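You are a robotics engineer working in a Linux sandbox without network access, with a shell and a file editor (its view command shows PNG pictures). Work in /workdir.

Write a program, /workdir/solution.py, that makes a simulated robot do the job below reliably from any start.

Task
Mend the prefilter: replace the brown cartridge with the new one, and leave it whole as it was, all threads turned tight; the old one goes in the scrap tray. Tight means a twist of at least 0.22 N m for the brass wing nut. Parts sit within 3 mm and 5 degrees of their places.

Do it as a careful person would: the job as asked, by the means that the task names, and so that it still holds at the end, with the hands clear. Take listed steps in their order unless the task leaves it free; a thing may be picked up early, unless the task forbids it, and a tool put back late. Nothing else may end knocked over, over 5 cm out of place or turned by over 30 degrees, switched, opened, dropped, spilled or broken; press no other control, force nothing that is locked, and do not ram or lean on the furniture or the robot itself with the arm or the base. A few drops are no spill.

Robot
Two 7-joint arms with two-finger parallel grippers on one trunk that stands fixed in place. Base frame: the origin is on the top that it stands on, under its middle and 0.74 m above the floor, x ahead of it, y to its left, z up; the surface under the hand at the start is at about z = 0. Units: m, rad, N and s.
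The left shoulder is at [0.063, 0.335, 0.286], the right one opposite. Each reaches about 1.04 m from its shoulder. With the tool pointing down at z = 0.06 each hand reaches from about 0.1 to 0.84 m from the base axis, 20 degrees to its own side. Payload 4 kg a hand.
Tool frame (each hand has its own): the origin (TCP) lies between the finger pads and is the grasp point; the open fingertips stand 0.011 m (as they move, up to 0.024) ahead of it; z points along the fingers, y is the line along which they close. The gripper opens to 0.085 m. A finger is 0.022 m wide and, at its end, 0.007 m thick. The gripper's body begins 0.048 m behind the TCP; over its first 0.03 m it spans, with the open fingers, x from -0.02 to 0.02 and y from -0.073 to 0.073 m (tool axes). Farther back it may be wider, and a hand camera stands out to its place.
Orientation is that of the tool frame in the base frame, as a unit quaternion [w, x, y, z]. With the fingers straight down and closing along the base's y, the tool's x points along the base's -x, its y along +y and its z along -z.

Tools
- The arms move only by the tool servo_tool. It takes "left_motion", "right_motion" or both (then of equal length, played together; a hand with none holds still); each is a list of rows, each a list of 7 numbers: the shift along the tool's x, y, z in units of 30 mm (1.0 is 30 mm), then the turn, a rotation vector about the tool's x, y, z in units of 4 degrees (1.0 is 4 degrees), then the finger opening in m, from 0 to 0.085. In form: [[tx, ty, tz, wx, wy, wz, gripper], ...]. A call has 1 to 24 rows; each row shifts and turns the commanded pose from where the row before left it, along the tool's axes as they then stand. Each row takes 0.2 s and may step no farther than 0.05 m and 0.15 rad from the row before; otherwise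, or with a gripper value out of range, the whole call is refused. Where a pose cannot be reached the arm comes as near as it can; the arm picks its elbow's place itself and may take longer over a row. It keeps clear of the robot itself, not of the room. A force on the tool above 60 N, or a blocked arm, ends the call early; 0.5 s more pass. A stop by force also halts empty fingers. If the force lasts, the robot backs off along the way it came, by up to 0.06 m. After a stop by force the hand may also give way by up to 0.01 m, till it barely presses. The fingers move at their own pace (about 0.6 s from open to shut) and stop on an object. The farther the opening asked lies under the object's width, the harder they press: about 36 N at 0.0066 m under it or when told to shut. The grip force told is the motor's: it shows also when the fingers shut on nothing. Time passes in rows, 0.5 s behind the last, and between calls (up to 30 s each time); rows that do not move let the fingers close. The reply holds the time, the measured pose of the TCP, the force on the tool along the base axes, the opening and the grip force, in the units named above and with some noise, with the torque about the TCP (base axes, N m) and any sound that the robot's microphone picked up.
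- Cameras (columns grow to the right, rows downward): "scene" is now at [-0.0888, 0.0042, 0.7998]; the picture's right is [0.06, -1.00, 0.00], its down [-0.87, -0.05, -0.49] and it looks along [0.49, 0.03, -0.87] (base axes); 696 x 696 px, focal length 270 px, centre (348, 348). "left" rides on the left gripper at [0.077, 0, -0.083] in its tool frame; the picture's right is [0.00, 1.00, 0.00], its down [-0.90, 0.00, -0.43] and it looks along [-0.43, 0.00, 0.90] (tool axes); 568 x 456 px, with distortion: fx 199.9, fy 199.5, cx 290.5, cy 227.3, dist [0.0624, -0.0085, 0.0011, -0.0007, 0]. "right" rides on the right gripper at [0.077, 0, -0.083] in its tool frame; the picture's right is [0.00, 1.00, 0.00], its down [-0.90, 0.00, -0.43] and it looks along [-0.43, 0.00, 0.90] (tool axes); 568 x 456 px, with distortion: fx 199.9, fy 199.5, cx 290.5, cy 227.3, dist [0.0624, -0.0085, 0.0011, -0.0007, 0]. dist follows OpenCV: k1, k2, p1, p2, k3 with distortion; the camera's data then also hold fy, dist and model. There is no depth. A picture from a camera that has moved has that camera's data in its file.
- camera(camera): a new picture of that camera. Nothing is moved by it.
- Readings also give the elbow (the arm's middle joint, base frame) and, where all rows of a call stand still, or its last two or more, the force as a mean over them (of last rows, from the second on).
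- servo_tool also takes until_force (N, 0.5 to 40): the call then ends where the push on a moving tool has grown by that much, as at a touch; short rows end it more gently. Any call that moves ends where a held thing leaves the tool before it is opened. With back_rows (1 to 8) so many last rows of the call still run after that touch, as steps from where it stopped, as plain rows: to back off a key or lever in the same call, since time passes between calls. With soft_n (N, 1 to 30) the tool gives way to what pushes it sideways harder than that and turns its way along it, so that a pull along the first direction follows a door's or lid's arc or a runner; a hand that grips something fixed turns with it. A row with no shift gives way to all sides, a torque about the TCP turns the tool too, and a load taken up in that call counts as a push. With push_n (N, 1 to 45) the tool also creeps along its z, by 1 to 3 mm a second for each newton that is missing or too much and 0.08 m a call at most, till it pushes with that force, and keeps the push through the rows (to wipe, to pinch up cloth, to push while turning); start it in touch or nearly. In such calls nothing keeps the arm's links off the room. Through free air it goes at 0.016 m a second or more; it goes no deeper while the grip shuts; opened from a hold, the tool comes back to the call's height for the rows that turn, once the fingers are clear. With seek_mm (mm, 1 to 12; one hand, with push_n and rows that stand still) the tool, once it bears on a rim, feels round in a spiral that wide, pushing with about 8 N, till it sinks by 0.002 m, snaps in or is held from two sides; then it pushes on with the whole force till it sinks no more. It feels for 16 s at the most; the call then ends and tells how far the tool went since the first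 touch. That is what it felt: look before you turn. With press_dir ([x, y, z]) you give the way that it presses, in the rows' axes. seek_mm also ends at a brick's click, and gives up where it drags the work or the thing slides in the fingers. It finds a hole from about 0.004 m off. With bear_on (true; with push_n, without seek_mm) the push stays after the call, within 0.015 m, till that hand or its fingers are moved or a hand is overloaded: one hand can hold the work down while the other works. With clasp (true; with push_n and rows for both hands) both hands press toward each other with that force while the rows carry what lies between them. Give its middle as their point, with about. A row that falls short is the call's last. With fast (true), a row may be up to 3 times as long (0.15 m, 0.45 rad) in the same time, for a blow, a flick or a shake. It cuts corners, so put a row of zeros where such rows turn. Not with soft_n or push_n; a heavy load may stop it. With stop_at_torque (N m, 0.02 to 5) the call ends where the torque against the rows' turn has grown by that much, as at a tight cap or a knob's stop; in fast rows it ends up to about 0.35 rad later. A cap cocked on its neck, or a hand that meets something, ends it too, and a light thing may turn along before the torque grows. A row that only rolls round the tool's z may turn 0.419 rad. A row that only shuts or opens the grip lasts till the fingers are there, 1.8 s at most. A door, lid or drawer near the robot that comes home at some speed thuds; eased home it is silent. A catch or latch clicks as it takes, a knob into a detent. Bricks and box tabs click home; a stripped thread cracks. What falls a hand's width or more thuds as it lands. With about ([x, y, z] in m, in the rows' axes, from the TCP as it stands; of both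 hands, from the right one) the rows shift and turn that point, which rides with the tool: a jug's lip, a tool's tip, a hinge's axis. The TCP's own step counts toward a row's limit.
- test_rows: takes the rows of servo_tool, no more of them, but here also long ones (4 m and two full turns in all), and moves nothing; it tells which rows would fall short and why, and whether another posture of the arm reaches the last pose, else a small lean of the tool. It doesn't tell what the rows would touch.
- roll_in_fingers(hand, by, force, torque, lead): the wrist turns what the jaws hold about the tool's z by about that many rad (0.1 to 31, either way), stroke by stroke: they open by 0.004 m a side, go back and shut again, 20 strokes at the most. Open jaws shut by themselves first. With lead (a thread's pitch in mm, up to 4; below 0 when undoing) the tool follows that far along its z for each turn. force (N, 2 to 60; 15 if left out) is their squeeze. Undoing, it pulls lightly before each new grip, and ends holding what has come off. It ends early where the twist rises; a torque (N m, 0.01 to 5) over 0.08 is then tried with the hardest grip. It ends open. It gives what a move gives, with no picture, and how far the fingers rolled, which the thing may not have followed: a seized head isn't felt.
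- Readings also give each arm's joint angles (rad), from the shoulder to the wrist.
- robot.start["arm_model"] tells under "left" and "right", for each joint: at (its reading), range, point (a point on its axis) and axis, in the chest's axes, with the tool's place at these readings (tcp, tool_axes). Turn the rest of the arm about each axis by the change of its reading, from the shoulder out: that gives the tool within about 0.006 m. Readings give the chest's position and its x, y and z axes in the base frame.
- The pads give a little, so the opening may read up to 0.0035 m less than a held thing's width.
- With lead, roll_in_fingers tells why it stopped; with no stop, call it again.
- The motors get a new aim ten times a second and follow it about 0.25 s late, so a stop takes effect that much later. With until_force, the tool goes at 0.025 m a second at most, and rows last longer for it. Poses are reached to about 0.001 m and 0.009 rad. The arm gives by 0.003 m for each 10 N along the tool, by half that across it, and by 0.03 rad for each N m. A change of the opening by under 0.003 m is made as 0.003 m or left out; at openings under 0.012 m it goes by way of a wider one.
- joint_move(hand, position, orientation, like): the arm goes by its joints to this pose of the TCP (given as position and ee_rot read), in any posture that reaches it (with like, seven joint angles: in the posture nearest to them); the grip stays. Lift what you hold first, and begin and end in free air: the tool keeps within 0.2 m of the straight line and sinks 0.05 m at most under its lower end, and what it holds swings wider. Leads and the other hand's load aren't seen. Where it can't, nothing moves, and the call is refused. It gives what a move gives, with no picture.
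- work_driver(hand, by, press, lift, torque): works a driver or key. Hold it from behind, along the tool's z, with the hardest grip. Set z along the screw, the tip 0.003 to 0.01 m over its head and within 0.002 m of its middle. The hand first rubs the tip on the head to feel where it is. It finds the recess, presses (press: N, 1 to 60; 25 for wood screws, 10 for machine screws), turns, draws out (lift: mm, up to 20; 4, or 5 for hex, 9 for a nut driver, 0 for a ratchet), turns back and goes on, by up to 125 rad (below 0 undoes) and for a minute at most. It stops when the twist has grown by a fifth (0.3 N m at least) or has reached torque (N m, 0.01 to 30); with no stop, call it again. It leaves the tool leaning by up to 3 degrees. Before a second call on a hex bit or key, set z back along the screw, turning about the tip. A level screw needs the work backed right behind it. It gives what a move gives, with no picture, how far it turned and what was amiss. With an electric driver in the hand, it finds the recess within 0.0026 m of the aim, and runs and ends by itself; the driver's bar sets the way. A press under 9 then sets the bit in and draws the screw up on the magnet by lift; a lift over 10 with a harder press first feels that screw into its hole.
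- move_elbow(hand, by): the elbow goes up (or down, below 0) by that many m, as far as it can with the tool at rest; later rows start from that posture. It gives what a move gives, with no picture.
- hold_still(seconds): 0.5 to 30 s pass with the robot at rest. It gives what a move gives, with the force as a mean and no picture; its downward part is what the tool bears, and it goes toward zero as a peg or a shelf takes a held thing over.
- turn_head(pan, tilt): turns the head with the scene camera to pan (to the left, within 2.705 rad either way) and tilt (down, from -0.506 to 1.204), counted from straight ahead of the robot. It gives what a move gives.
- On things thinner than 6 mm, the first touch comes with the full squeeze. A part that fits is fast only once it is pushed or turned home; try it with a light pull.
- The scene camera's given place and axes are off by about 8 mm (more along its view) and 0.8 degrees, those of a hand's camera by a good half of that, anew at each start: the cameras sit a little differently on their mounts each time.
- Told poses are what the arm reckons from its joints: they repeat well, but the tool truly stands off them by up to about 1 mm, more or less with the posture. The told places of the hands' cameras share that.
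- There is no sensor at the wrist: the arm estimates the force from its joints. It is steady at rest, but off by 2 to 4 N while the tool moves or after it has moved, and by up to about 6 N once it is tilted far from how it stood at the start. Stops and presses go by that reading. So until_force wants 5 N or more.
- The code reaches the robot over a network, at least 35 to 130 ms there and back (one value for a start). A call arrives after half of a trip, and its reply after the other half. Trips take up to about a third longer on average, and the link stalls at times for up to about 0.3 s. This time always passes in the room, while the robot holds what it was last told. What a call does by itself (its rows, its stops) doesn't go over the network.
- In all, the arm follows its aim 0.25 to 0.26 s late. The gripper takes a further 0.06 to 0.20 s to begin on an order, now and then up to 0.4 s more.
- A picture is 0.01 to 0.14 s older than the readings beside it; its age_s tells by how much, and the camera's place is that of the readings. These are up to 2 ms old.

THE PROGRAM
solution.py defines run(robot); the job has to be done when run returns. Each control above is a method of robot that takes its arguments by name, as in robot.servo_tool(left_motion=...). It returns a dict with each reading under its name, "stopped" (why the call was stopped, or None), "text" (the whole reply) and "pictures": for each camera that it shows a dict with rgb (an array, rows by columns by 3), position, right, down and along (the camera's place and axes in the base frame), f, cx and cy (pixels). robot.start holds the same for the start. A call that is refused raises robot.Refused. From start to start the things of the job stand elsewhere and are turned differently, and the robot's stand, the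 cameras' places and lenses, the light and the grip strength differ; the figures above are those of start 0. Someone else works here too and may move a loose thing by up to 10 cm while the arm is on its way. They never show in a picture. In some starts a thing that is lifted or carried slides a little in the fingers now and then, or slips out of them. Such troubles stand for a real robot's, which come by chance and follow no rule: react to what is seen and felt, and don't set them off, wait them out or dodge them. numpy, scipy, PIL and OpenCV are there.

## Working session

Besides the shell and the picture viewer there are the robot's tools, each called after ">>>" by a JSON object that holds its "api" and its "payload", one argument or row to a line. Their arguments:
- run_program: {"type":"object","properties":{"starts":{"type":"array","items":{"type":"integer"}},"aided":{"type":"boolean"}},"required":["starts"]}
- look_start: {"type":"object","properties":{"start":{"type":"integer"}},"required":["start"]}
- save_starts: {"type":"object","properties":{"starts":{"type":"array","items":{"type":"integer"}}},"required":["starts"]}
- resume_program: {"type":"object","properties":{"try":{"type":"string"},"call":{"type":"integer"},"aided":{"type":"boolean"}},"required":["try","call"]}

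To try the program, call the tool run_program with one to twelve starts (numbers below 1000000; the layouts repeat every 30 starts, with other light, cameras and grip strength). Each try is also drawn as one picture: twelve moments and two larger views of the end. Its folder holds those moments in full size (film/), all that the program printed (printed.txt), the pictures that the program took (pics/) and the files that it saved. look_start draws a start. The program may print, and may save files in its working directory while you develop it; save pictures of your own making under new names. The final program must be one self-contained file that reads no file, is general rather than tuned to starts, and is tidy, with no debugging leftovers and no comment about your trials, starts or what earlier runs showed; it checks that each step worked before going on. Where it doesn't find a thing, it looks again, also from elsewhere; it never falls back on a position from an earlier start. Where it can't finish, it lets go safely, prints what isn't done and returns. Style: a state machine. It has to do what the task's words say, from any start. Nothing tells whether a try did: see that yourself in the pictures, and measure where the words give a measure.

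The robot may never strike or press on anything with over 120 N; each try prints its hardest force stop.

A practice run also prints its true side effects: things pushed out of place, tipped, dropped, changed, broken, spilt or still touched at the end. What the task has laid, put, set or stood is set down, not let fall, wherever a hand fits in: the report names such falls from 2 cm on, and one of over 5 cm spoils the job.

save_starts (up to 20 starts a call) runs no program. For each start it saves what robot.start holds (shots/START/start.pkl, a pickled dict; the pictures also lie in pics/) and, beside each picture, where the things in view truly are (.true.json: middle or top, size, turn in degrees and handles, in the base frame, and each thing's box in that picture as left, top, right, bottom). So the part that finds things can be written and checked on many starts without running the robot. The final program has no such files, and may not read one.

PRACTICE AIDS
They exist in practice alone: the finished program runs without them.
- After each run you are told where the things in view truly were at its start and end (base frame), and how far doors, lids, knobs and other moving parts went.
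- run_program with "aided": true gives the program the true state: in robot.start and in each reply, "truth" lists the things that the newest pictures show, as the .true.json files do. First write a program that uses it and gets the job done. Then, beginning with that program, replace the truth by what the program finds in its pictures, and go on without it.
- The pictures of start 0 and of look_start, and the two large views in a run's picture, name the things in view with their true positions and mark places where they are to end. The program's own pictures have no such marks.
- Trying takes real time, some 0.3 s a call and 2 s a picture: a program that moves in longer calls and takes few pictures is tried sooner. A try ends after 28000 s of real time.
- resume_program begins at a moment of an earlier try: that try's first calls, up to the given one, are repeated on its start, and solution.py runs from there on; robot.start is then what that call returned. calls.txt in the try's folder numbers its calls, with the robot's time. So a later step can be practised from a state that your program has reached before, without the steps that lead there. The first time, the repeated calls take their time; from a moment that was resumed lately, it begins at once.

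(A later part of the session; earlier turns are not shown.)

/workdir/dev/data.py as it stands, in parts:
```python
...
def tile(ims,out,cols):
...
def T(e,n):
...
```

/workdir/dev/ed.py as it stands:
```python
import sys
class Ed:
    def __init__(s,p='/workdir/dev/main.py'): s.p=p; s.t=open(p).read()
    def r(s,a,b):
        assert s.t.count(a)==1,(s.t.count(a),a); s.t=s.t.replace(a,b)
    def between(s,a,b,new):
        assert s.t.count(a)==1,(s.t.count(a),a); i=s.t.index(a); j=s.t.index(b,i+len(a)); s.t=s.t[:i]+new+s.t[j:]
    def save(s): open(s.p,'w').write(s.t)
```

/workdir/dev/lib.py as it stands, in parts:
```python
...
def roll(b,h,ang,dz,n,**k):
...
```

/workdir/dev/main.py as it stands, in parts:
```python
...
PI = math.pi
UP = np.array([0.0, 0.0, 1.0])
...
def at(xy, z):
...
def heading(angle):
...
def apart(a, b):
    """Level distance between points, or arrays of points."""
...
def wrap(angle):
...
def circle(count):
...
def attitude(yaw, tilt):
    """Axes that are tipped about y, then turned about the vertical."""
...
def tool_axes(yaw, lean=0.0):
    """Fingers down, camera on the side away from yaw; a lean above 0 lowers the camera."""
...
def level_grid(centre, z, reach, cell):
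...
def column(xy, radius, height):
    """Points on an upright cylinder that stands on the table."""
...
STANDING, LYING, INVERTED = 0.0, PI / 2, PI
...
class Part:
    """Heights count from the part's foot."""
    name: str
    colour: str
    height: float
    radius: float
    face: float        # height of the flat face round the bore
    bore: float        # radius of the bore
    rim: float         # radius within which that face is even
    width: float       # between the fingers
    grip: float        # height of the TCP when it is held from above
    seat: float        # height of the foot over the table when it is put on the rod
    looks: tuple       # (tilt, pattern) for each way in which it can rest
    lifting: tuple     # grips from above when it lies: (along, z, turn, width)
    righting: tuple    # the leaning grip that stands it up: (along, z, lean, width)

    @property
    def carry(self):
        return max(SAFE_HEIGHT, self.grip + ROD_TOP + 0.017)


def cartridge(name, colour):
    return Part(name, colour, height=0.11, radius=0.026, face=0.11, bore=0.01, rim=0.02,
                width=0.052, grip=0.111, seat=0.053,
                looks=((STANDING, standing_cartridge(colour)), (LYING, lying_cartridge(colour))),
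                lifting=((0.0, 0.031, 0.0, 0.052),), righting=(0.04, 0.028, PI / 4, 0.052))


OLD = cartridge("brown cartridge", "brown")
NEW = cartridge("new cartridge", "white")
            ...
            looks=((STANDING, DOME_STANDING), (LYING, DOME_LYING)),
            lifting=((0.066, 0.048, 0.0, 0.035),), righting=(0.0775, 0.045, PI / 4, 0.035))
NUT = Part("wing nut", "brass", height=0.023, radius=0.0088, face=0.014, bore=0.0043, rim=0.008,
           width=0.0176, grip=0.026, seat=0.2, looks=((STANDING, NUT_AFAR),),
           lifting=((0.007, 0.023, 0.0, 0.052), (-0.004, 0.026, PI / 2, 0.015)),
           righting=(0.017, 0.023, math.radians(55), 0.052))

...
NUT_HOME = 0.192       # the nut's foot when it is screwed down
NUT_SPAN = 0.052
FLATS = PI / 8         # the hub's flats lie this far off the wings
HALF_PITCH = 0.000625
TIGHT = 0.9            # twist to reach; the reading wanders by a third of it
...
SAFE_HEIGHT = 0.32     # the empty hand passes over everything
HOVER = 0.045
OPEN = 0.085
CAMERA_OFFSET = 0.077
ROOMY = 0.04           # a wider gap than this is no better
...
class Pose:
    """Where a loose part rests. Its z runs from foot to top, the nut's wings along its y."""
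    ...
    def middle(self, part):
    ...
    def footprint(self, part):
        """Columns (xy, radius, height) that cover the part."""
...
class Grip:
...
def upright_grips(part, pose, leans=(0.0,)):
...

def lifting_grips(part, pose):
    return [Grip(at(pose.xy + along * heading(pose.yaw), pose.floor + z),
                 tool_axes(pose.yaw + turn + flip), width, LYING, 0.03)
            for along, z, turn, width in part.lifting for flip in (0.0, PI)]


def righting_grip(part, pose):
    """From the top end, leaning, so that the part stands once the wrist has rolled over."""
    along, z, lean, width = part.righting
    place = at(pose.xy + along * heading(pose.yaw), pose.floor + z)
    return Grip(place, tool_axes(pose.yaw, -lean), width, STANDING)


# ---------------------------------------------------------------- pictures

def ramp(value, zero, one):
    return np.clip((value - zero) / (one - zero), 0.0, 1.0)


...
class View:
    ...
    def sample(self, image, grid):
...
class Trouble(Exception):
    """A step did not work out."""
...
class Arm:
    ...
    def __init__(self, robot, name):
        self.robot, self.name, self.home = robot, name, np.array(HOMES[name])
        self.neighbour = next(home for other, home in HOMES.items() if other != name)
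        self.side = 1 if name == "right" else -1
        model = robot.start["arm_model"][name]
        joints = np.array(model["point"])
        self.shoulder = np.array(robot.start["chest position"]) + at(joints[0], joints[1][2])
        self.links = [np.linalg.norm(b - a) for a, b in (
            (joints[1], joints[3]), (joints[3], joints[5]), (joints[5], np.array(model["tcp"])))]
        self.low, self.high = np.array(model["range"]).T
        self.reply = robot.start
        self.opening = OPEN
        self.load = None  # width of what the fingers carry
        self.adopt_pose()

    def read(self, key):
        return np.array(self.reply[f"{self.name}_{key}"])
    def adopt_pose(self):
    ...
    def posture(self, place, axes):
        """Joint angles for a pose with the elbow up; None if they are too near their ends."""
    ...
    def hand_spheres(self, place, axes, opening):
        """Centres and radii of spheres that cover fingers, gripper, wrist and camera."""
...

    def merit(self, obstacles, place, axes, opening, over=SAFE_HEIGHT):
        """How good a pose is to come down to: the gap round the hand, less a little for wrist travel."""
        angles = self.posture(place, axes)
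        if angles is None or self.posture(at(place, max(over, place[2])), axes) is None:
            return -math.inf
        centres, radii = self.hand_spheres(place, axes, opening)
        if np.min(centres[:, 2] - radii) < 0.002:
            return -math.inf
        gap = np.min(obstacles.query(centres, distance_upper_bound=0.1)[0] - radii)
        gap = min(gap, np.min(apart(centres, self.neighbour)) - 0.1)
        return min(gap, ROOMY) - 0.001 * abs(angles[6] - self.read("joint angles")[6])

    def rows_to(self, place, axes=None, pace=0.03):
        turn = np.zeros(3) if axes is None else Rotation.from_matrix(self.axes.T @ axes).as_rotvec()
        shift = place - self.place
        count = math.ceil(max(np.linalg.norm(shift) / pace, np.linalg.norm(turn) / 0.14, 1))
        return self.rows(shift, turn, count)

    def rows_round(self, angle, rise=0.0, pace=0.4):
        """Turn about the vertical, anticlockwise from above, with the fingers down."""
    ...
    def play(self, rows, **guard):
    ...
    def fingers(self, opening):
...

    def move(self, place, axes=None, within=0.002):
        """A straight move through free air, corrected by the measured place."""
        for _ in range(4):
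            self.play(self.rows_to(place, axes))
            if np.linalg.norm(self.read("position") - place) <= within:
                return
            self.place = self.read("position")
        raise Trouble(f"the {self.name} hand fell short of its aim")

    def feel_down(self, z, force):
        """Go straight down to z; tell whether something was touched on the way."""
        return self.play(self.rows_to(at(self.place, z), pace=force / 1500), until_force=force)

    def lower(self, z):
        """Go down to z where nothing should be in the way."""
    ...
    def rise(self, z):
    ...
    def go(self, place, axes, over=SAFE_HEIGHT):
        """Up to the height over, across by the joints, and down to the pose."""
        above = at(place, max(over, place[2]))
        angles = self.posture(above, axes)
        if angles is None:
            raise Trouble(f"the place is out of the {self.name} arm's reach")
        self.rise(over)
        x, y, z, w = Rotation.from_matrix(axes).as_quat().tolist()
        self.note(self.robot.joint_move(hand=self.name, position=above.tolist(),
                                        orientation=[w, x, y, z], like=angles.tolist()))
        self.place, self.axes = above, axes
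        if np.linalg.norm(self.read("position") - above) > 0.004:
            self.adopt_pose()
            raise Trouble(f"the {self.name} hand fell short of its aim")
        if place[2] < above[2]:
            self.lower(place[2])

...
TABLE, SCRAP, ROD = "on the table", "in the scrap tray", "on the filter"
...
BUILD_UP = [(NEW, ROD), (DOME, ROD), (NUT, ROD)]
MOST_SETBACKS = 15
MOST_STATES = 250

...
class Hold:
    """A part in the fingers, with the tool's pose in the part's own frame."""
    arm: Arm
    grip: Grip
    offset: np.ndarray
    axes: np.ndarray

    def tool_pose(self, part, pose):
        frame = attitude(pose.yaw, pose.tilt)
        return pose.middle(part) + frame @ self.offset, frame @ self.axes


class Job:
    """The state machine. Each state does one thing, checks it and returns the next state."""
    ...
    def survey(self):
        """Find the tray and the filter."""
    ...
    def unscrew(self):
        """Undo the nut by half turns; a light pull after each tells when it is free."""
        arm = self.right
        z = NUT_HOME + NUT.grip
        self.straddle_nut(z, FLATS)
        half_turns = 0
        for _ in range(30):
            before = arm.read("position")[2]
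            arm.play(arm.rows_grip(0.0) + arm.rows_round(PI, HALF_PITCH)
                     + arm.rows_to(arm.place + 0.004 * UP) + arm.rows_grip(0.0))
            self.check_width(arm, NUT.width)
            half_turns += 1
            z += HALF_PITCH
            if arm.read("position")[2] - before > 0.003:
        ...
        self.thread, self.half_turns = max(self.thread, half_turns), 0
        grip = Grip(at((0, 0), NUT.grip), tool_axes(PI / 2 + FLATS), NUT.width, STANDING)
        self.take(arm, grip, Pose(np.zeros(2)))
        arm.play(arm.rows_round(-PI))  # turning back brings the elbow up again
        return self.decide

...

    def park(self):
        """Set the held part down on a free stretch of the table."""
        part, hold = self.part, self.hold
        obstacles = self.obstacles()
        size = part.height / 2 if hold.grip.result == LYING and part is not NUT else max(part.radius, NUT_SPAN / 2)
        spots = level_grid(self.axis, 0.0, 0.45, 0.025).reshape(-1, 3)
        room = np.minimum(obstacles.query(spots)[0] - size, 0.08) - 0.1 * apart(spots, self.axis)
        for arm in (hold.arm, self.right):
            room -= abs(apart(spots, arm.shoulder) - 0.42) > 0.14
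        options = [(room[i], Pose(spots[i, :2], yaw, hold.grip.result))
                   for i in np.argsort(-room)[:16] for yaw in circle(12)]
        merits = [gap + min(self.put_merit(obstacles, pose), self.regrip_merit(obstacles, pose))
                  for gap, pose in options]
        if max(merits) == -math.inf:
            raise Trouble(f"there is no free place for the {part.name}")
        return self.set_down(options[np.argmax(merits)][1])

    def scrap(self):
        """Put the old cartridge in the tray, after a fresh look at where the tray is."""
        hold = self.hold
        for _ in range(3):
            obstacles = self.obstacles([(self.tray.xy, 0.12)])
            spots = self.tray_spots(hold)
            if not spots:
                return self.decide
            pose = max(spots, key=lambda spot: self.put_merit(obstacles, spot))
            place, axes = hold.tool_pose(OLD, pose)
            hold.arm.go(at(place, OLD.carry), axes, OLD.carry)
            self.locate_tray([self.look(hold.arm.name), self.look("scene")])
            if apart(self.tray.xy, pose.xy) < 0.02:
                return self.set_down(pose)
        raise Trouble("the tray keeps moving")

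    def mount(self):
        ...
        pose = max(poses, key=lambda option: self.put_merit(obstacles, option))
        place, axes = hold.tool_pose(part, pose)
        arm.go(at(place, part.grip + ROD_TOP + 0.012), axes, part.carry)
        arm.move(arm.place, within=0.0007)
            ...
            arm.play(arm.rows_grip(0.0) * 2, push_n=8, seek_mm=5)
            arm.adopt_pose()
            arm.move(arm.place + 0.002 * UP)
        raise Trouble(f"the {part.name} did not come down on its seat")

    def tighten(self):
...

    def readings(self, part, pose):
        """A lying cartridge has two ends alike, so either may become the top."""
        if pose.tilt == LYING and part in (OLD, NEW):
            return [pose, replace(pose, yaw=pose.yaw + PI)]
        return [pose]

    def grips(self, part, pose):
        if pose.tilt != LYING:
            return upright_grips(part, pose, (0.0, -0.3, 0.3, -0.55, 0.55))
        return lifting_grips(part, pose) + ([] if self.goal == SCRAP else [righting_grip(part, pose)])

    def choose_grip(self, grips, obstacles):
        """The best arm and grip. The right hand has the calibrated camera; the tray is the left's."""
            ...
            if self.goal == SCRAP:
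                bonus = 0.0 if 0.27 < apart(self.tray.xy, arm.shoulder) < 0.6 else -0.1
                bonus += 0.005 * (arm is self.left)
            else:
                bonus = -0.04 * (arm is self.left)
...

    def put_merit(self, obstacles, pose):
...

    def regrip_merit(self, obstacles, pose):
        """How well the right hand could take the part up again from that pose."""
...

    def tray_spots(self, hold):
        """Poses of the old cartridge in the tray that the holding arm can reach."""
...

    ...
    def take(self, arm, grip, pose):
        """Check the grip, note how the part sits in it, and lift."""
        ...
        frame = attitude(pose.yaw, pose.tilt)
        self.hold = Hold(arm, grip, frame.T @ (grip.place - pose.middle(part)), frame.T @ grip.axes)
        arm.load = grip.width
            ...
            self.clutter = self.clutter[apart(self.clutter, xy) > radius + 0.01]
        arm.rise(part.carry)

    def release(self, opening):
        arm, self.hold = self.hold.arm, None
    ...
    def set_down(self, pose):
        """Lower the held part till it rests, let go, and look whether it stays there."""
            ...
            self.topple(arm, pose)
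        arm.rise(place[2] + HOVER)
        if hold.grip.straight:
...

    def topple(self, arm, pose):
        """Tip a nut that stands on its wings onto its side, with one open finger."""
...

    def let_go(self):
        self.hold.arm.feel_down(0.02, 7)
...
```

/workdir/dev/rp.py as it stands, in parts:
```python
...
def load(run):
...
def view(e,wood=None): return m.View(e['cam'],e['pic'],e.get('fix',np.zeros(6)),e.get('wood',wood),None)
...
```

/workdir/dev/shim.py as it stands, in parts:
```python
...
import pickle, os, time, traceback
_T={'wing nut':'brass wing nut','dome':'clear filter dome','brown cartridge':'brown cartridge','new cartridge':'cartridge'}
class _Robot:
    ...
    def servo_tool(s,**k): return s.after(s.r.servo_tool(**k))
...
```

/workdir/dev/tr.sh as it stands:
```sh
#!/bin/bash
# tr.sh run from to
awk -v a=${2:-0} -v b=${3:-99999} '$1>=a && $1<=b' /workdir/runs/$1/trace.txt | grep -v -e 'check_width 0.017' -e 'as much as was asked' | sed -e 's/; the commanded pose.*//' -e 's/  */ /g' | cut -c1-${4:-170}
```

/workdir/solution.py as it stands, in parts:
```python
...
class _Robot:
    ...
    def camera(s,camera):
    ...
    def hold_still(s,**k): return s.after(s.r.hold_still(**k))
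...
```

```bash
cd /workdir; dev/tr.sh 018_start22 1246 1700 | grep -v -e ' search cand' -e 'search take' -e ' find wing' -e 'search examine z' -e 'pick wing' -e 'NOTE stopped' -e take_stock; python - <<'EOF'
import json,glob
S=set()
for k in range(30):
    t={}
    for f in glob.glob(f'/workdir/shots/{k}/pics/*.true.json'):
        d=json.load(open(f)); d=d if isinstance(d,list) else d.get('things',d)
        for x in d: t[x['name']]=x
    S.add((tuple(t['scrap']['top'][:2]),t['scrap']['yaw']))
print(sorted(S))
EOF
grep -n -A12 -m1 '34[0-3]\.' runs/018_start21/calls.txt | cut -c1-200 | head -16
```

```text
1246.2 set_down [ 0.4845 -0.2743] yaw 60 tilt 180 seen None | true [0.663, -0.464, 0.012] yaw 145.0 tilt 180
1266.0 search examine_nut z0.011 n1 0.88@0.497,-0.258
1266.0 examine at [ 0.484 -0.274] -> [ 0.4975 -0.2583] yaw 240 tilt 90 | true [0.498, -0.259, 0.009] yaw 149.0 tilt 90
1266.0 choose_grip right [ 0.499 -0.255 0.026] z [ 0. -0. -1.] w 0.015 result 1.6 merit 0.040
1289.0 check_width 0.0183 z 0.0262 Tz -0.04
1290.8 NOTE heard: thud | stopped in row 7 (right hand): the held thing left the tool
1290.8 TROUBLE Slipped('the part slipped out of the fingers') [ 0.5 -0.255 0.203] [0.28 0.27 0.45]
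1327.0 search examine_nut z0.011 n1 0.79@0.522,-0.228
1327.0 examine at [ 0.52 -0.224] -> [ 0.522 -0.2275] yaw 3 tilt 90 | true [0.521, -0.228, 0.009] yaw -88.0 tilt 90
1327.0 choose_grip right [ 0.518 -0.228 0.026] z [ 0. -0. -1.] w 0.015 result 1.6 merit 0.028
1349.4 check_width 0.0188 z 0.0268 Tz -0.07
1352.7 park wing nut
1356.1 NOTE heard: thud | stopped (right hand): the held thing left the tool
1356.1 posture differs [ 0.15 0.363 -0.023 1.365 0.005 1.41 0.52 ] [ 0.13 0.35 0. 1.39 -0. 1.4 -0.13]
1356.1 TROUBLE Slipped('the part slipped out of the fingers') [ 0.514 -0.252 0.32 ] [0.28 0.27 0.45]
1390.2 search examine_nut z0.011 n1 0.91@0.695,-0.414
1390.2 examine at [ 0.696 -0.396] -> [ 0.695 -0.4135] yaw 111 tilt 90 | true [0.695, -0.415, 0.009] yaw -159.0 tilt 90
1390.2 choose_grip right [ 0.692 -0.407 0.023] z [ 0. -0. -1.] w 0.052 result 1.6 merit 0.039
1415.7 check_width 0.0517 z 0.0243 Tz -0.1
1418.3 park wing nut
1445.2 release at [ 0.5094 -0.2819 0.024 ]
1446.2 set_down [ 0.5095 -0.2743] yaw 270 tilt 90 seen None | true [0.695, -0.415, 0.009] yaw -159.0 tilt 90
1465.7 search examine_nut z0.011 n1 0.85@0.509,-0.274
1465.7 examine at [ 0.509 -0.274] -> [ 0.509 -0.2743] yaw 273 tilt 90 | true [0.51, -0.275, 0.009] yaw 0.0 tilt 90
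1465.7 choose_grip right [ 0.51 -0.291 0.023] z [-0.04 0.82 -0.57] w 0.052 result 0.0 merit 0.025
1497.7 check_width 0.0504 z 0.0257 Tz -0.45
1498.6 TROUBLE Slipped('the part slipped out of the fingers') [ 0.51 -0.29 0.075] [0.28 0.27 0.45]
1537.4 search examine_nut z0.011 n1 0.94@0.507,-0.273
1537.4 examine at [ 0.508 -0.268] -> [ 0.507 -0.273] yaw 276 tilt 90 | true [0.507, -0.274, 0.009] yaw 6.0 tilt 90
1537.4 choose_grip right [ 0.509 -0.29 0.023] z [-0.09 0.81 -0.57] w 0.052 result 0.0 merit 0.026
1564.3 check_width 0.0512 z 0.0247 Tz -0.13
1565.1 TROUBLE Slipped('the part slipped out of the fingers') [ 0.508 -0.289 0.072] [0.28 0.27 0.45]
1603.6 search examine_nut z0.011 n1 0.88@0.507,-0.274
1603.6 examine at [ 0.504 -0.268] -> [ 0.507 -0.2735] yaw 270 tilt 90 | true [0.508, -0.274, 0.009] yaw -1.0 tilt 90
1603.6 choose_grip right [ 0.507 -0.291 0.023] z [ 0. 0.82 -0.57] w 0.052 result 0.0 merit 0.038
1629.8 check_width 0.0517 z 0.0229 Tz -0.18
1633.2 park wing nut
1660.5 release at [ 0.4777 -0.2864 0.0266]
1661.5 set_down [ 0.4845 -0.2743] yaw 60 tilt 0 seen None | true [0.508, -0.274, 0.009] yaw -1.0 tilt 90
1697.9 search examine_nut z0.016 n1 1.00@0.483,-0.275
1697.9 examine at [ 0.484 -0.274] -> [ 0.4833 -0.2752] yaw 44 tilt 0 | true [0.484, -0.276, 0.012] yaw 134.0 tilt 0
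1697.9 choose_grip right [ 0.483 -0.275 0.026] z [-0. 0. -1.] w 0.0176 result 0.0 merit 0.040
[((0.0, 0.198), -45.0), ((0.035, 0.163), -45.0), ((0.19, 0.09), -90.0), ((0.19, 0.14), -90.0), ((0.24, 0.09), -90.0), ((0.24, 0.14), -90.0), ((0.29, 0.14), -90.0), ((0.34, 0.19), -90.0), ((0.34, 0.29), -90.0)]
131:131 341.1 s servo_tool
132-132 341.2 s camera
133-133 342.0 s servo_tool
134-134 342.8 s servo_tool
135-135 343.6 s servo_tool
136-136 344.4 s servo_tool
137-137 345.2 s servo_tool
138-138 347.1 s servo_tool
139-139 347.9 s servo_tool
140-140 349.9 s joint_move
141-141 349.9 s camera
142-142 351.3 s joint_move
143-143 351.4 s camera
```

```bash
cd /workdir/dev; cat > t5.py <<'EOF'
from rp import *
L=load('018_start22'); ims=[]
for e in L:
    if 'examine_nut' in e['caller']:
        v=view(e); t=T(e,'brass wing nut'); 
        if m.apart(v.place,t['centre'])>0.03: continue
        g=m.level_grid(t['centre'],0.011,0.035,0.0003)
        a=np.radians(t['yaw']+90); g[...,:2]=(g[...,:2]-t['centre'][:2])@m.attitude(a,0)[:2,:2].T+t['centre'][:2]
        im=v.sample(e['pic']['rgb'],g).copy(); cv2.putText(im,f"{e['t']:.0f} tilt {t['tilt']}",(4,14),0,0.5,(255,255,255),1); ims.append(im)
tile(ims,'m1.png',6)
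EOF
python t5.py
```

```text
(no output)
```

View /workdir/dev/m1.png

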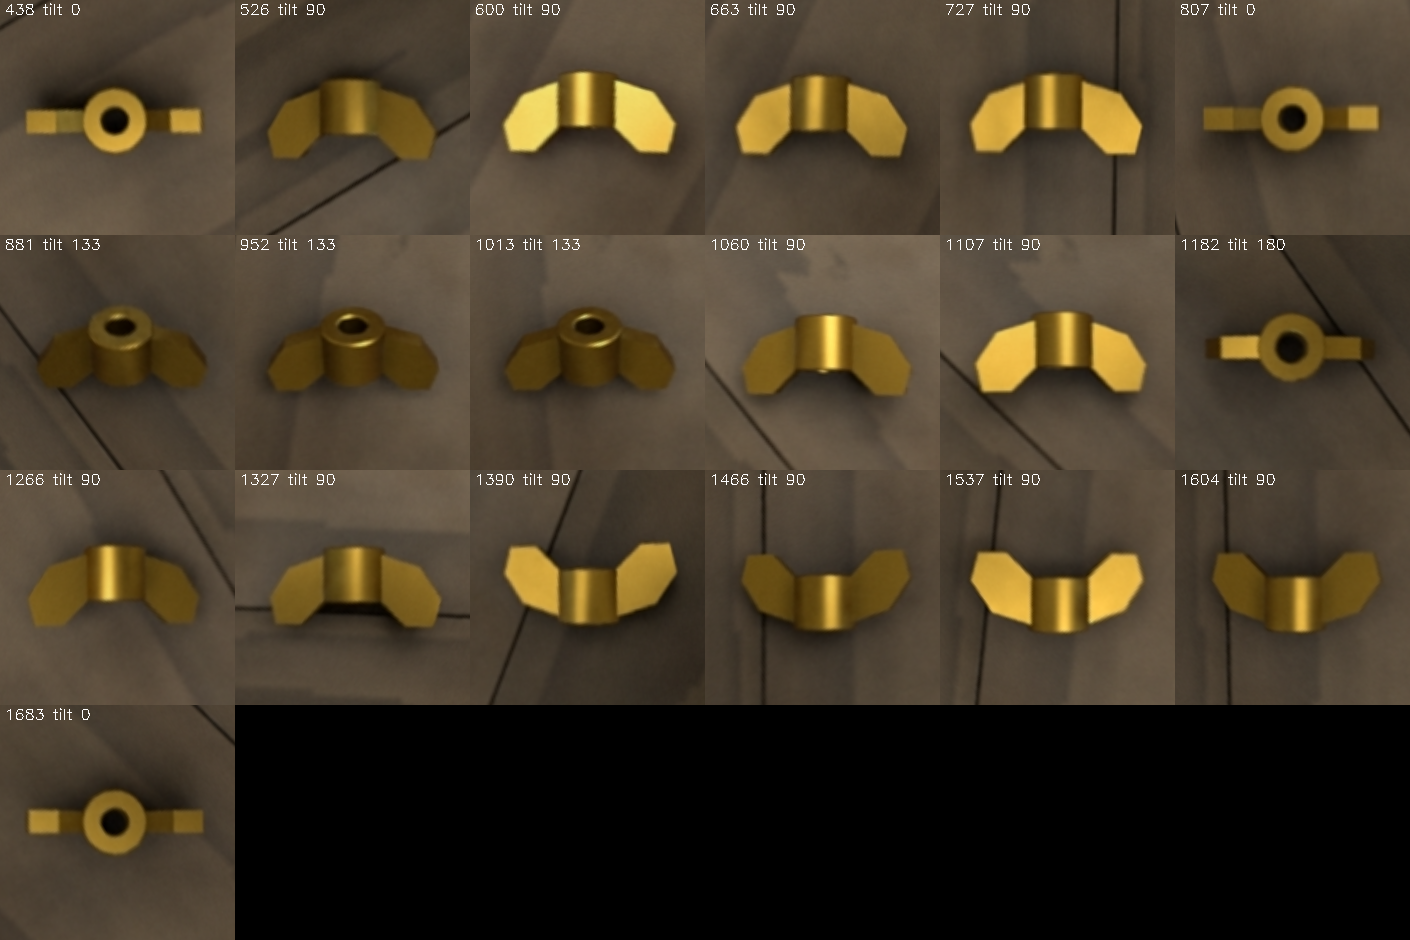

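```bash
cd /workdir/dev; cat > x.py <<'EOF'
from ed import *
e=Ed()
e.r("    righting: tuple    # the leaning grip that stands it up: (along, z, lean, width)","    righting: tuple    # leaning grips that allow a quarter roll towards upright: (along, z, lean, width)")
e.r("lifting=((0.0, 0.031, 0.0, 0.052),), righting=(0.04, 0.028, PI / 4, 0.052))","lifting=((0.0, 0.031, 0.0, 0.052),),\n                righting=((0.04, 0.03, -0.78, 0.052), (0.04, 0.031, 0.6, 0.052)))")
e.r("lifting=((0.066, 0.048, 0.0, 0.035),), righting=(0.0775, 0.045, PI / 4, 0.035))","lifting=((0.066, 0.048, 0.0, 0.035),),\n            righting=((0.0775, 0.045, -0.78, 0.035), (0.076, 0.048, 0.6, 0.035)))")
e.r("lifting=((0.007, 0.023, 0.0, 0.052), (-0.004, 0.026, PI / 2, 0.015)),","lifting=((0.004, 0.022, 0.0, 0.052), (-0.004, 0.026, PI / 2, 0.018)),")
e.r("righting=(0.017, 0.023, math.radians(55), 0.052))","righting=((0.013, 0.0215, -0.96, 0.052), (0.009, 0.0235, 0.6, 0.052)))")
e.r("NUT_SPAN = 0.052\n","NUT_SPAN = 0.052\nWING_TIP = 0.004       # the wings are widest this far above the nut's middle\n")
e.between('def lifting_grips(','# ---------------------------------------------------------------- pictures','''def lifting_grips(part, pose):
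    """Grips that only serve to move a fallen part to a better place."""
    if pose.tilt == INVERTED:
        return [replace(grip, cost=0.03) for grip in upright_grips(part, pose)]
    return [Grip(at(pose.xy + along * heading(pose.yaw), pose.floor + z),
                 tool_axes(pose.yaw + turn + flip), width, LYING, 0.03)
            for along, z, turn, width in part.lifting for flip in (0.0, PI)]


def righting_grips(part, pose):
    """From the top end, leaning, so that the wrist can roll the part by a quarter turn."""
    back = WING_TIP if pose.tilt == INVERTED else 0.0
    return [Grip(at(pose.xy + (along - back) * heading(pose.yaw), pose.floor + z),
                 tool_axes(pose.yaw + PI * (lean > 0), lean), width, pose.tilt - PI / 2)
            for along, z, lean, width in part.righting]


''')
e.r('''        self.load = None  # width of what the fingers carry
''','''        self.load = None    # width of what the fingers carry
        self.aim = None     # the pose last made for
        self.failures = []  # aims at which something went wrong
''')
e.between('    def merit(self, obstacles','    def rows_to(','''    def gap(self, obstacles, place, axes, opening):
        """The room round the hand in a pose; -inf if the arm cannot take that pose."""
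        centres, radii = self.hand_spheres(place, axes, opening)
        barred = np.min(centres[:, 2] - radii) < 0 or np.min(apart(centres, self.neighbour)) < 0.145
        if barred or self.posture(place, axes) is None:
            return -math.inf
        return min(ROOMY, np.min(obstacles.query(centres, distance_upper_bound=0.1)[0] - radii))

    def merit(self, obstacles, place, axes, opening, over=SAFE_HEIGHT):
        """How good a pose is to come down to: its gap, less for wrist travel and for failures there."""
        angles = self.posture(at(place, max(over, place[2])), axes)
        if angles is None:
            return -math.inf
        travel = abs(angles[6] - self.read("joint angles")[6])
        failures = sum(apart(place, p) < 0.03 and np.trace(axes.T @ a) > 2.8 for p, a in self.failures)
        return self.gap(obstacles, place, axes, opening) - 0.001 * travel - 0.02 * failures

    def can_glide(self, obstacles, place, axes):
        """Whether the straight way to a pose is free and keeps the arm in one posture."""
        start, turn = at(self.place, place[2]), Rotation.from_matrix(self.axes.T @ axes).as_rotvec()
        way = [(start + part * (place - start), self.axes @ Rotation.from_rotvec(part * turn).as_matrix())
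               for part in np.linspace(0, 1, 9)]
        if any(self.gap(obstacles, *pose, self.load) < 0.01 for pose in way):
            return False
        return np.max(abs(np.diff([self.posture(*pose) for pose in way], axis=0))) < 0.5

''')
e.between('    def move(self','    def feel_down','''    def move(self, place, axes=None, within=0.002):
        """A straight move through free air, corrected by the measured place."""
        for _ in range(4):
            self.play(self.rows_to(place, axes))
            miss = np.linalg.norm(self.read("position") - place)
            if miss <= within:
                return
            self.place = self.read("position")
        if miss > 0.004:
            raise Trouble(f"the {self.name} hand fell short of its aim")

''')
e.r('''        above = at(place, max(over, place[2]))
        angles = self.posture(above, axes)
''','''        above, self.aim = at(place, max(over, place[2])), (place, axes)
        angles = self.posture(above, axes)
''')
e.r("MOST_SETBACKS = 15\nMOST_STATES = 250","MOST_SETBACKS = 36\nMOST_STATES = 400")
e.r('''    grip: Grip
    offset''','''    grip: Grip
    source: Pose
    offset''')
e.r("Hold(arm, grip, frame.T","Hold(arm, grip, pose, frame.T")
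e.r("        arm.rise(part.carry)\n\n    def release","        arm.rise(part.carry if pose.floor == part.seat else arm.place[2] + LIFT)\n\n    def release")
e.r("HOVER = 0.045\n","HOVER = 0.045\nLIFT = 0.025           # clears the table\n")
e.between('''        grip = Grip(at((0, 0), NUT.grip)''','''        arm.play(arm.rows_round(-PI))  # turning''','''        grip = Grip(at(self.axis, NUT.seat + NUT.grip), tool_axes(PI / 2 + FLATS), NUT.width, STANDING)
        self.take(arm, grip, Pose(self.axis, floor=NUT.seat))
''')
e.between('    def park(self):','    def scrap(self)','''    def park(self):
        """Set the held part down: where it is if there is room, else on a free stretch of the table."""
        part, hold, arm = self.part, self.hold, self.hold.arm
        obstacles = self.obstacles()
        poses = [Pose(hold.source.xy, hold.source.yaw + turn, hold.grip.result) for turn in circle(12)]
        for pose in sorted(poses, key=lambda pose: -self.park_merit(obstacles, pose)):
            place, axes = hold.tool_pose(part, pose)
            above = at(place, max(place[2] + LIFT, arm.place[2]))
            if self.park_merit(obstacles, pose) > 0.02 and arm.can_glide(obstacles, above, axes):
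                arm.rise(above[2])
                arm.move(above, axes)
                return self.set_down(pose)

        spots = level_grid(self.axis, 0.0, 0.45, 0.025).reshape(-1, 3)
        worth = np.minimum(obstacles.query(spots)[0], 0.11) - 0.1 * apart(spots, self.axis)
        for user in (arm, self.right):
            worth -= abs(apart(spots, user.shoulder) - 0.42) > 0.14
        options = [(worth[i], Pose(spots[i, :2], yaw, hold.grip.result))
                   for i in np.argsort(-worth)[:16] for yaw in circle(12)]
        merits = [value + self.park_merit(obstacles, pose) for value, pose in options]
        if max(merits) == -math.inf:
            raise Trouble(f"there is no free place for the {part.name}")
        pose = options[np.argmax(merits)][1]
        arm.go(*hold.tool_pose(part, pose, LIFT), part.carry)
        return self.set_down(pose)

''')
e.r('''    def tool_pose(self, part, pose):
        frame = attitude(pose.yaw, pose.tilt)
        return pose.middle(part) + frame @ self.offset, frame @ self.axes''','''    def tool_pose(self, part, pose, lift=0.0):
        frame = attitude(pose.yaw, pose.tilt)
        return pose.middle(part) + frame @ self.offset + lift * UP, frame @ self.axes''')
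e.r('''            if apart(self.tray.xy, pose.xy) < 0.02:
''','''            if apart(self.tray.xy, pose.xy) < 0.02:
                hold.arm.lower(place[2] + LIFT)
''')
e.r('''            arm.adopt_pose()
            if not arm.load:''','''            arm.adopt_pose()
            if arm.aim:
                arm.failures.append(arm.aim)
            if not arm.load:''')
e.between('    def readings(','    def choose_grip','''    def readings(self, part, pose):
        """A lying cartridge or an inverted nut can be rolled over either way."""
        if pose.tilt == INVERTED or pose.tilt == LYING and part in (OLD, NEW):
            return [pose, replace(pose, yaw=pose.yaw + PI)]
        return [pose]

    def grips(self, part, pose):
        if pose.tilt == STANDING:
            return upright_grips(part, pose, (0.0, -0.3, 0.3, -0.55, 0.55))
        return lifting_grips(part, pose) + ([] if self.goal == SCRAP else righting_grips(part, pose))

''')
e.r('''                bonus = 0.0 if 0.27 < apart(self.tray.xy, arm.shoulder) < 0.6 else -0.1
                bonus += 0.005 * (arm is self.left)
''','''                bonus = 0.0 if self.reaches_tray(arm) else -0.1
''')
e.between('    def regrip_merit(','    def tray_spots','''    def park_merit(self, obstacles, pose):
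        """The least of the room for the part, for putting it there and for taking it up again."""
        part = self.part
        room = min(obstacles.query(at(xy, 0.0))[0] - radius for xy, radius, _ in pose.footprint(part))
        grips = upright_grips(part, pose)[::3] if pose.tilt == STANDING else righting_grips(part, pose)
        regrip = max(self.right.merit(obstacles, grip.place, grip.axes, OPEN, part.carry) for grip in grips)
        return min(room, regrip, self.put_merit(obstacles, pose))

    def reaches_tray(self, arm):
        return 0.245 < apart(self.tray.xy, arm.shoulder) < 0.6 and apart(self.tray.xy, arm.neighbour) > 0.15

''')
e.between('''        place, axes = hold.tool_pose(part, pose)
        try:''','''        arm.rise(place[2] + HOVER)''','''        place, _ = hold.tool_pose(part, pose)
        if not hold.arm.feel_down(place[2] - 0.025, 7) or hold.arm.place[2] > place[2] + 0.012:
            self.clutter = np.concatenate([self.clutter, column(pose.xy, 0.01, 0.02)])
            raise Trouble(f"the {part.name} did not come to rest")
        arm = self.release(hold.grip.opening)
        self.hints[part] = [pose.xy]
''')
e.between('    def topple(','    def let_go','')
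e.save()
EOF
python x.py; python -m pyflakes main.py 2>/dev/null
cat > exp1.py <<'EOF'


def run(robot):
    job=Job(robot); arm=job.right; rng=np.random.default_rng(0)
    def truth():
        for c in('right','scene'):
            for t in robot.camera(camera=c)['truth']:
                if t['name']=='brass wing nut': return t
    s=job.survey(); job.steps=job.steps[1:]; job.unscrew(); job.park()
    p=arm.place.copy(); o=[]
    for d in (0.0003,0.0003,0.0003,-0.0005,-0.0005,0.001,0.001,-0.002):
        arm.play(arm.rows_to(arm.place+[d,0,0])); o.append(np.round((arm.read('position')-arm.place)*1e3,1).tolist())
    print(o)
    home=job.poses[NUT].xy
    def lay(pose):
        # put a standing nut on its side
        ob=job.obstacles(pose.footprint(NUT)); opts=[]
        for g in upright_grips(NUT,pose)[:1]: pass
        for way in (pose,replace(pose,yaw=pose.yaw+PI)):
            g=Grip(at(way.xy,0.033),tool_axes(way.yaw,0.6),0.052,LYING); g=replace(g,place=at(way.xy,0.015)-0.014*g.axes[:,2])
            opts.append((arm.merit(ob,g.place,g.axes,OPEN),g,way))
        _,g,way=max(opts,key=lambda o:o[0])
        arm.rise(0.1); arm.fingers(OPEN); arm.go(g.place,g.axes); arm.fingers(0.); job.take(arm,g,way); 
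        return way
    trials=[(0.013,0.0215,-0.96,0.082),(0.009,0.0235,0.6,0.082),(0.013,0.0215,-0.96,0.064),(0.009,0.0235,0.6,0.064),(0.011,0.020,-0.96,0.064),(0.007,0.022,0.6,0.064)]*2
    for along,z,lean,opening in trials:
      try:
        t=truth(); pose=Pose(np.array(t['centre'][:2]),math.radians(t['yaw'])+PI/2)
        job.poses.pop(NUT,None)
        if t['tilt']<10:
            lay(pose); ob=job.obstacles()
            P=[Pose(home,y,LYING) for y in circle(24)]
            def G(p): return Grip(at(p.xy+along*heading(p.yaw),z),tool_axes(p.yaw+PI*(lean>0),lean),0.052,STANDING)
            q=max(P,key=lambda p:min(job.put_merit(ob,p),arm.merit(ob,G(p).place,G(p).axes,OPEN)))
            arm.go(*job.hold.tool_pose(NUT,q,LIFT)); job.set_down(q); yaw=q.yaw
        t=truth(); y=math.radians(t['yaw'])+PI/2
        if abs(wrap(y-yaw))>PI/2: y+=PI
        pose=Pose(np.array(t['centre'][:2])+rng.normal(size=2)*0.0007,y+rng.normal()*0.03,LYING); t0=t['tilt']
        g=Grip(at(pose.xy+along*heading(pose.yaw),z),tool_axes(pose.yaw+PI*(lean>0),lean),0.052,STANDING)
        arm.rise(0.1); arm.fingers(opening); arm.go(g.place+HOVER*UP,g.axes); touched=arm.feel_down(z,10); z0=arm.read('position')[2]
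        arm.fingers(0.); print((along,z,lean,opening),t0,touched,z0,arm.read('position')[2],arm.read('opening'),arm.read('ft_force')[2],end=' ')
        job.take(arm,g,pose); t1=robot.hold_still(seconds=0.5)['time_s']; job.park(); t=truth(); print('->',t['tilt'],round(robot.hold_still(seconds=0.5)['time_s']-t1))
      except (Trouble,robot.Refused) as e:
        print('TROUBLE',e); job.hold=None; arm.adopt_pose(); arm.fingers(OPEN); arm.rise(0.2)
EOF
cat main.py exp1.py > ../solution.py
```

```text
(no output)
```

>>> {"api": "run_program", "payload": {
  "starts": [23],
  "aided": true
}}

```text
start 23: the program crashed; ended at 189 s after 68 calls; force stops 0; side effects: none; picture: runs/019_start23/film.png
truly, at the start (base frame, m): cartridge middle [0.386, -0.265, 0.055], turned 74.0 degrees; clear filter dome middle [0.36, 0.0, 0.119], turned -90.0 degrees; brass wing nut middle [0.36, 0.0, 0.204], turned -90.0 degrees; brown cartridge middle [0.36, 0.0, 0.108], turned -90.0 degrees; scrap top [0.34, 0.29, 0.004], turned -90.0 degrees; food tin middle [0.12, 0.02, 0.053], turned -97.0 degrees; leaflet middle [0.638, 0.08, 0.133], turned -84.0 degrees; scrap tray middle [0.34, 0.29, 0.015], turned -90.0 degrees
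truly, at the end (base frame, m): cartridge middle [0.386, -0.265, 0.055], turned 74.0 degrees; clear filter dome middle [0.36, 0.0, 0.119], turned -90.0 degrees; brass wing nut middle [0.508, -0.105, 0.045], turned 120.0 degrees; brown cartridge middle [0.36, 0.0, 0.108], turned -90.0 degrees; scrap top [0.34, 0.29, 0.004], turned -90.0 degrees; food tin middle [0.12, 0.02, 0.053], turned -97.0 degrees; leaflet middle [0.638, 0.08, 0.133], turned -84.0 degrees; scrap tray middle [0.34, 0.29, 0.015], turned -90.0 degrees
Traceback (most recent call last):
  File "solution.py", line 1325, in run
    s=job.survey(); job.steps=job.steps[1:]; job.unscrew(); job.park()
                                             ~~~~~~~~~~~^^
  File "solution.py", line 821, in unscrew
    self.take(arm, grip, Pose(self.axis, floor=NUT.seat))
    ~~~~~~~~~^^^^^^^^^^^^^^^^^^^^^^^^^^^^^^^^^^^^^^^^^^^^
  File "solution.py", line 1259, in take
    arm.rise(part.carry if pose.floor == part.seat else arm.place[2] + LIFT)
    ~~~~~~~~^^^^^^^^^^^^^^^^^^^^^^^^^^^^^^^^^^^^^^^^^^^^^^^^^^^^^^^^^^^^^^^^
  File "solution.py", line 648, in rise
    self.move(at(self.place, z))
    ~~~~~~~~~^^^^^^^^^^^^^^^^^^^
  File "solution.py", line 628, in move
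    self.play(self.rows_to(place, axes))
    ~~~~~~~~~^^^^^^^^^^^^^^^^^^^^^^^^^^^
  File "solution.py", line 617, in play
    if self.note(self.robot.servo_tool(**motion, **guard), bool(guard)):
       ~~~~~~~~~^^^^^^^^^^^^^^^^^^^^^^^^^^^^^^^^^^^^^^^^^^^^^^^^^^^^^^^
  File "solution.py", line 609, in note
    raise Slipped("the part slipped out of the fingers")
<run_path>.Slipped: the part slipped out of the fingers
```

```bash
cd /workdir/dev; sed -i 's/    s=job.survey(); job.steps=job.steps\[1:\]; job.unscrew(); job.park()/    job.steps=[(NUT,TABLE)]; job.withdraw=lambda:None; job.run(); job.steps=[(NUT,TABLE)]/' exp1.py; cat main.py exp1.py > ../solution.py
```

```text
(no output)
```

>>> {"api": "run_program", "payload": {
  "starts": [24],
  "aided": true
}}

```text
start 24: the program ran to its end; ended at 471 s after 206 calls; force stops 1, the hardest at 99 N; side effects: none; picture: runs/020_start24/film.png
truly, at the start (base frame, m): cartridge middle [0.339, -0.19, 0.055], turned 101.0 degrees; clear filter dome middle [0.36, 0.0, 0.119], turned -90.0 degrees; brass wing nut middle [0.36, 0.0, 0.204], turned -90.0 degrees; brown cartridge middle [0.36, 0.0, 0.108], turned -90.0 degrees; scrap top [0.34, 0.29, 0.004], turned -90.0 degrees; food tin middle [0.12, 0.02, 0.053], turned -97.0 degrees
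truly, at the end (base frame, m): cartridge middle [0.335, -0.192, 0.055], turned 101.0 degrees; clear filter dome middle [0.36, 0.001, 0.119], turned -84.0 degrees; brass wing nut middle [0.476, -0.053, 0.012], turned 93.0 degrees; brown cartridge middle [0.36, 0.0, 0.108], turned -90.0 degrees; scrap top [0.34, 0.29, 0.004], turned -90.0 degrees; leaflet middle [0.671, 0.13, 0.133], turned -100.0 degrees; food tin middle [0.12, 0.02, 0.053], turned -97.0 degrees; scrap tray middle [0.34, 0.29, 0.015], turned -90.0 degrees
The wing nut is on the table.
Done: the new cartridge is in, the nut is tight, the old cartridge is in the tray.
[[0.2, 0.3, -0.3], [1.0, 0.3, -0.1], [0.3, 0.4, 0.1], [0.7, 0.4, 0.0], [1.2, 0.4, 0.0], [0.2, 0.4, 0.0], [0.9, 0.5, 0.2], [0.7, 0.6, 0.0]]
TROUBLE the right arm was stopped: stopped in row 1 (right hand): the force on the tool passed its limit at 99 N (the readings are from after the stop); the commanded pose is now the measured one
TROUBLE the fingers closed to 0.000 m, not on the wing nut
TROUBLE the right hand was held up on its way down
TROUBLE the right hand was held up on its way down
TROUBLE the right hand was held up on its way down
TROUBLE the right hand was held up on its way down
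TROUBLE the right hand was held up on its way down
TROUBLE the right hand was held up on its way down
TROUBLE the right hand was held up on its way down
TROUBLE the right hand was held up on its way down
TROUBLE the right hand was held up on its way down
TROUBLE the right hand was held up on its way down
```

```bash
cd /workdir/runs/020_start24; sed -n 78,112p calls.txt | cut -c1-200 | tr '\n' ';'; ls . film pics | head -70 | tr '\n' ' '
```

```text
78 215.0 s servo_tool;79 215.8 s servo_tool;80 216.7 s servo_tool;81 217.5 s servo_tool;82 218.3 s servo_tool;83 219.2 s servo_tool;84 220.0 s servo_tool;85 220.9 s servo_tool;86 221.0 s camera;87 221.9 s servo_tool;88 223.2 s servo_tool;89 225.5 s servo_tool;90 237.1 s joint_move;91 246.6 s servo_tool;92 250.2 s servo_tool;93 252.1 s servo_tool;94 252.8 s servo_tool;95 254.1 s servo_tool;96 256.5 s servo_tool;97 257.3 s servo_tool;98 257.5 s camera;99 258.4 s servo_tool;100 260.0 s servo_tool;101 260.8 s servo_tool;102 262.4 s joint_move;103 272.1 s servo_tool;104 275.6 s servo_tool;105 277.3 s servo_tool;106 279.4 s servo_tool;107 282.1 s servo_tool;108 282.9 s servo_tool;109 283.1 s camera;110 284.0 s servo_tool;111 285.5 s servo_tool;112 286.3 s servo_tool;.: calls.txt film film.png pics printed.txt solution.py  film: 00_0s.png 01_25s.png 02_49s.png 03_81s.png 04_110s.png 05_136s.png 06_171s.png 07_210s.png 08_272s.png 09_337s.png 10_396s.png 11_471s.png  pics: 000_left.json 000_left.png 000_right.json 000_right.png 000_scene.json 000_scene.png 008_scene.json 008_scene.png 009_left.json 009_left.png 010_right.json 010_right.png 013_right.json 013_right.png 015_right.json 015_right.png 019_right.json 019_right.png 021_right.json 021_right.png 026_right.json 026_right.png 030_right.json 030_right.png 032_right.json 032_right.png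 037_right.json 037_right.png 041_right.json 041_right.png 043_right.json 043_right.png 048_right.json 048_right.png 101_right.json 101_right.png 111_right.json 111_right.png 125_right.json 125_right.png 137_right.json 137_right.png 148_right.json 148_right.png 160_right.json 160_right.png 171_right.json 
```

View /workdir/runs/020_start24/film.png

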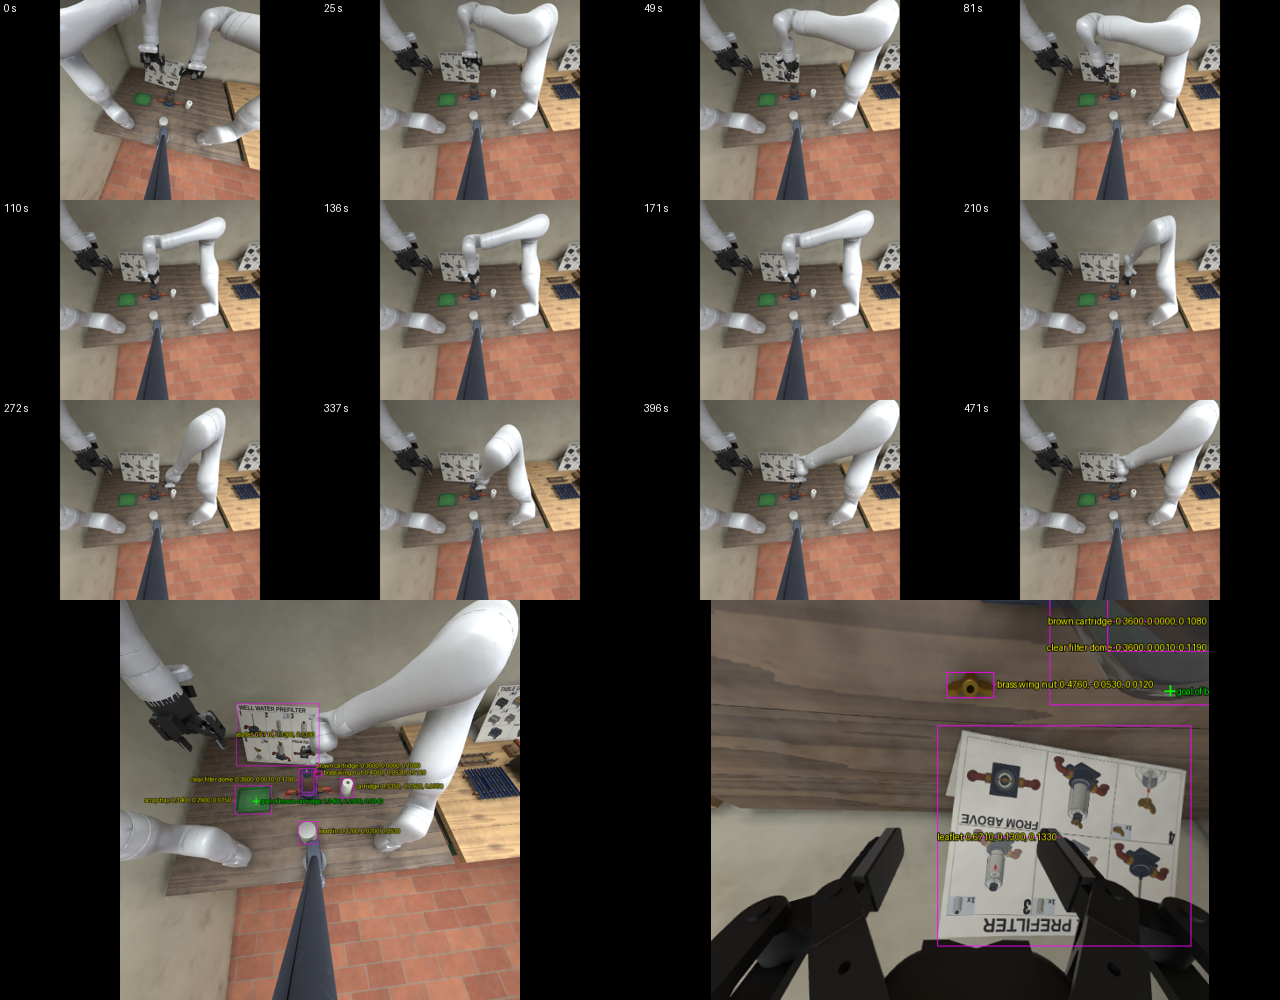

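```bash
cd /workdir; cat > solution.py <<'EOF'
import numpy as np, cv2
from scipy.spatial.transform import Rotation
def run(robot):
    def show(r): print(r['time_s'],r['right_position'],r['right_ee_rot'],r['right_ft_force'],r['right_wrist_torque'],r['right_opening'],r['right_joint angles'],r['stopped'])
    r=robot.start; show(r)
    ims=[robot.camera(camera=c)['pictures'][c]['rgb'][:456,:568] for c in('right','left','scene')]
    cv2.imwrite('a.png',np.hstack(ims)[...,::-1])
    R=Rotation.from_quat(np.roll(r['right_ee_rot'],-1)).as_matrix()
    r=robot.servo_tool(right_motion=[[*map(float,R.T@[0,0,0.025]/0.03),0,0,0,0.0]]); show(r)
EOF
```

```text
(no output)
```

>>> {"api": "resume_program", "payload": {
  "try": "020_start24",
  "call": 93,
  "aided": true
}}

```text
start 24: the program ran to its end; ended at 254 s after 4 calls; force stops 0; side effects: wf nut is still touched; picture: runs/021_start24/film.png
truly, at the start (base frame, m): cartridge middle [0.339, -0.19, 0.055], turned 101.0 degrees; clear filter dome middle [0.36, 0.0, 0.119], turned -90.0 degrees; brass wing nut middle [0.36, 0.0, 0.204], turned -90.0 degrees; brown cartridge middle [0.36, 0.0, 0.108], turned -90.0 degrees; scrap top [0.34, 0.29, 0.004], turned -90.0 degrees; food tin middle [0.12, 0.02, 0.053], turned -97.0 degrees
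truly, at the end (base frame, m): cartridge middle [0.335, -0.191, 0.055], turned 101.0 degrees; clear filter dome middle [0.36, 0.0, 0.119], turned -90.0 degrees; brass wing nut middle [0.488, -0.147, 0.04], turned 91.0 degrees; brown cartridge middle [0.36, 0.0, 0.108], turned -90.0 degrees; scrap top [0.34, 0.29, 0.004], turned -90.0 degrees; leaflet middle [0.671, 0.13, 0.133], turned -100.0 degrees; food tin middle [0.12, 0.02, 0.053], turned -97.0 degrees; scrap tray middle [0.34, 0.29, 0.015], turned -90.0 degrees
252.1 [0.4771, -0.148, 0.0302] [0.277, 0.002, 0.961, 0.001] [1.2, 1.8, 7.1] [-0.07, 0.57, 0.01] 0.052 [0.518, 0.721, -0.14, 2.309, 2.285, 0.536, 0.276] None
253.9 [0.4773, -0.1476, 0.0552] [0.28, 0.001, 0.96, 0.002] [-0.7, -0.6, -1.3] [0.07, 0.05, 0.16] 0.052 [0.548, 0.639, -0.099, 2.309, 2.206, 0.468, 0.356] None
```

```bash
cd /workdir; cat > solution.py <<'EOF'
import numpy as np, cv2
from scipy.spatial.transform import Rotation
def run(robot):
    def show(r): print(r['time_s'],r['right_position'],r['right_ft_force'],r['right_wrist_torque'],r['right_opening'],r['right_joint angles'],r['stopped'])
    r=robot.start; show(r); print(r['text'][-400:])
EOF
cat runs/020_start24/calls.txt | sed -n 89,96p
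```

```text
89 225.5 s servo_tool
90 237.1 s joint_move
91 246.6 s servo_tool
92 250.2 s servo_tool
93 252.1 s servo_tool
94 252.8 s servo_tool
95 254.1 s servo_tool
96 256.5 s servo_tool
```

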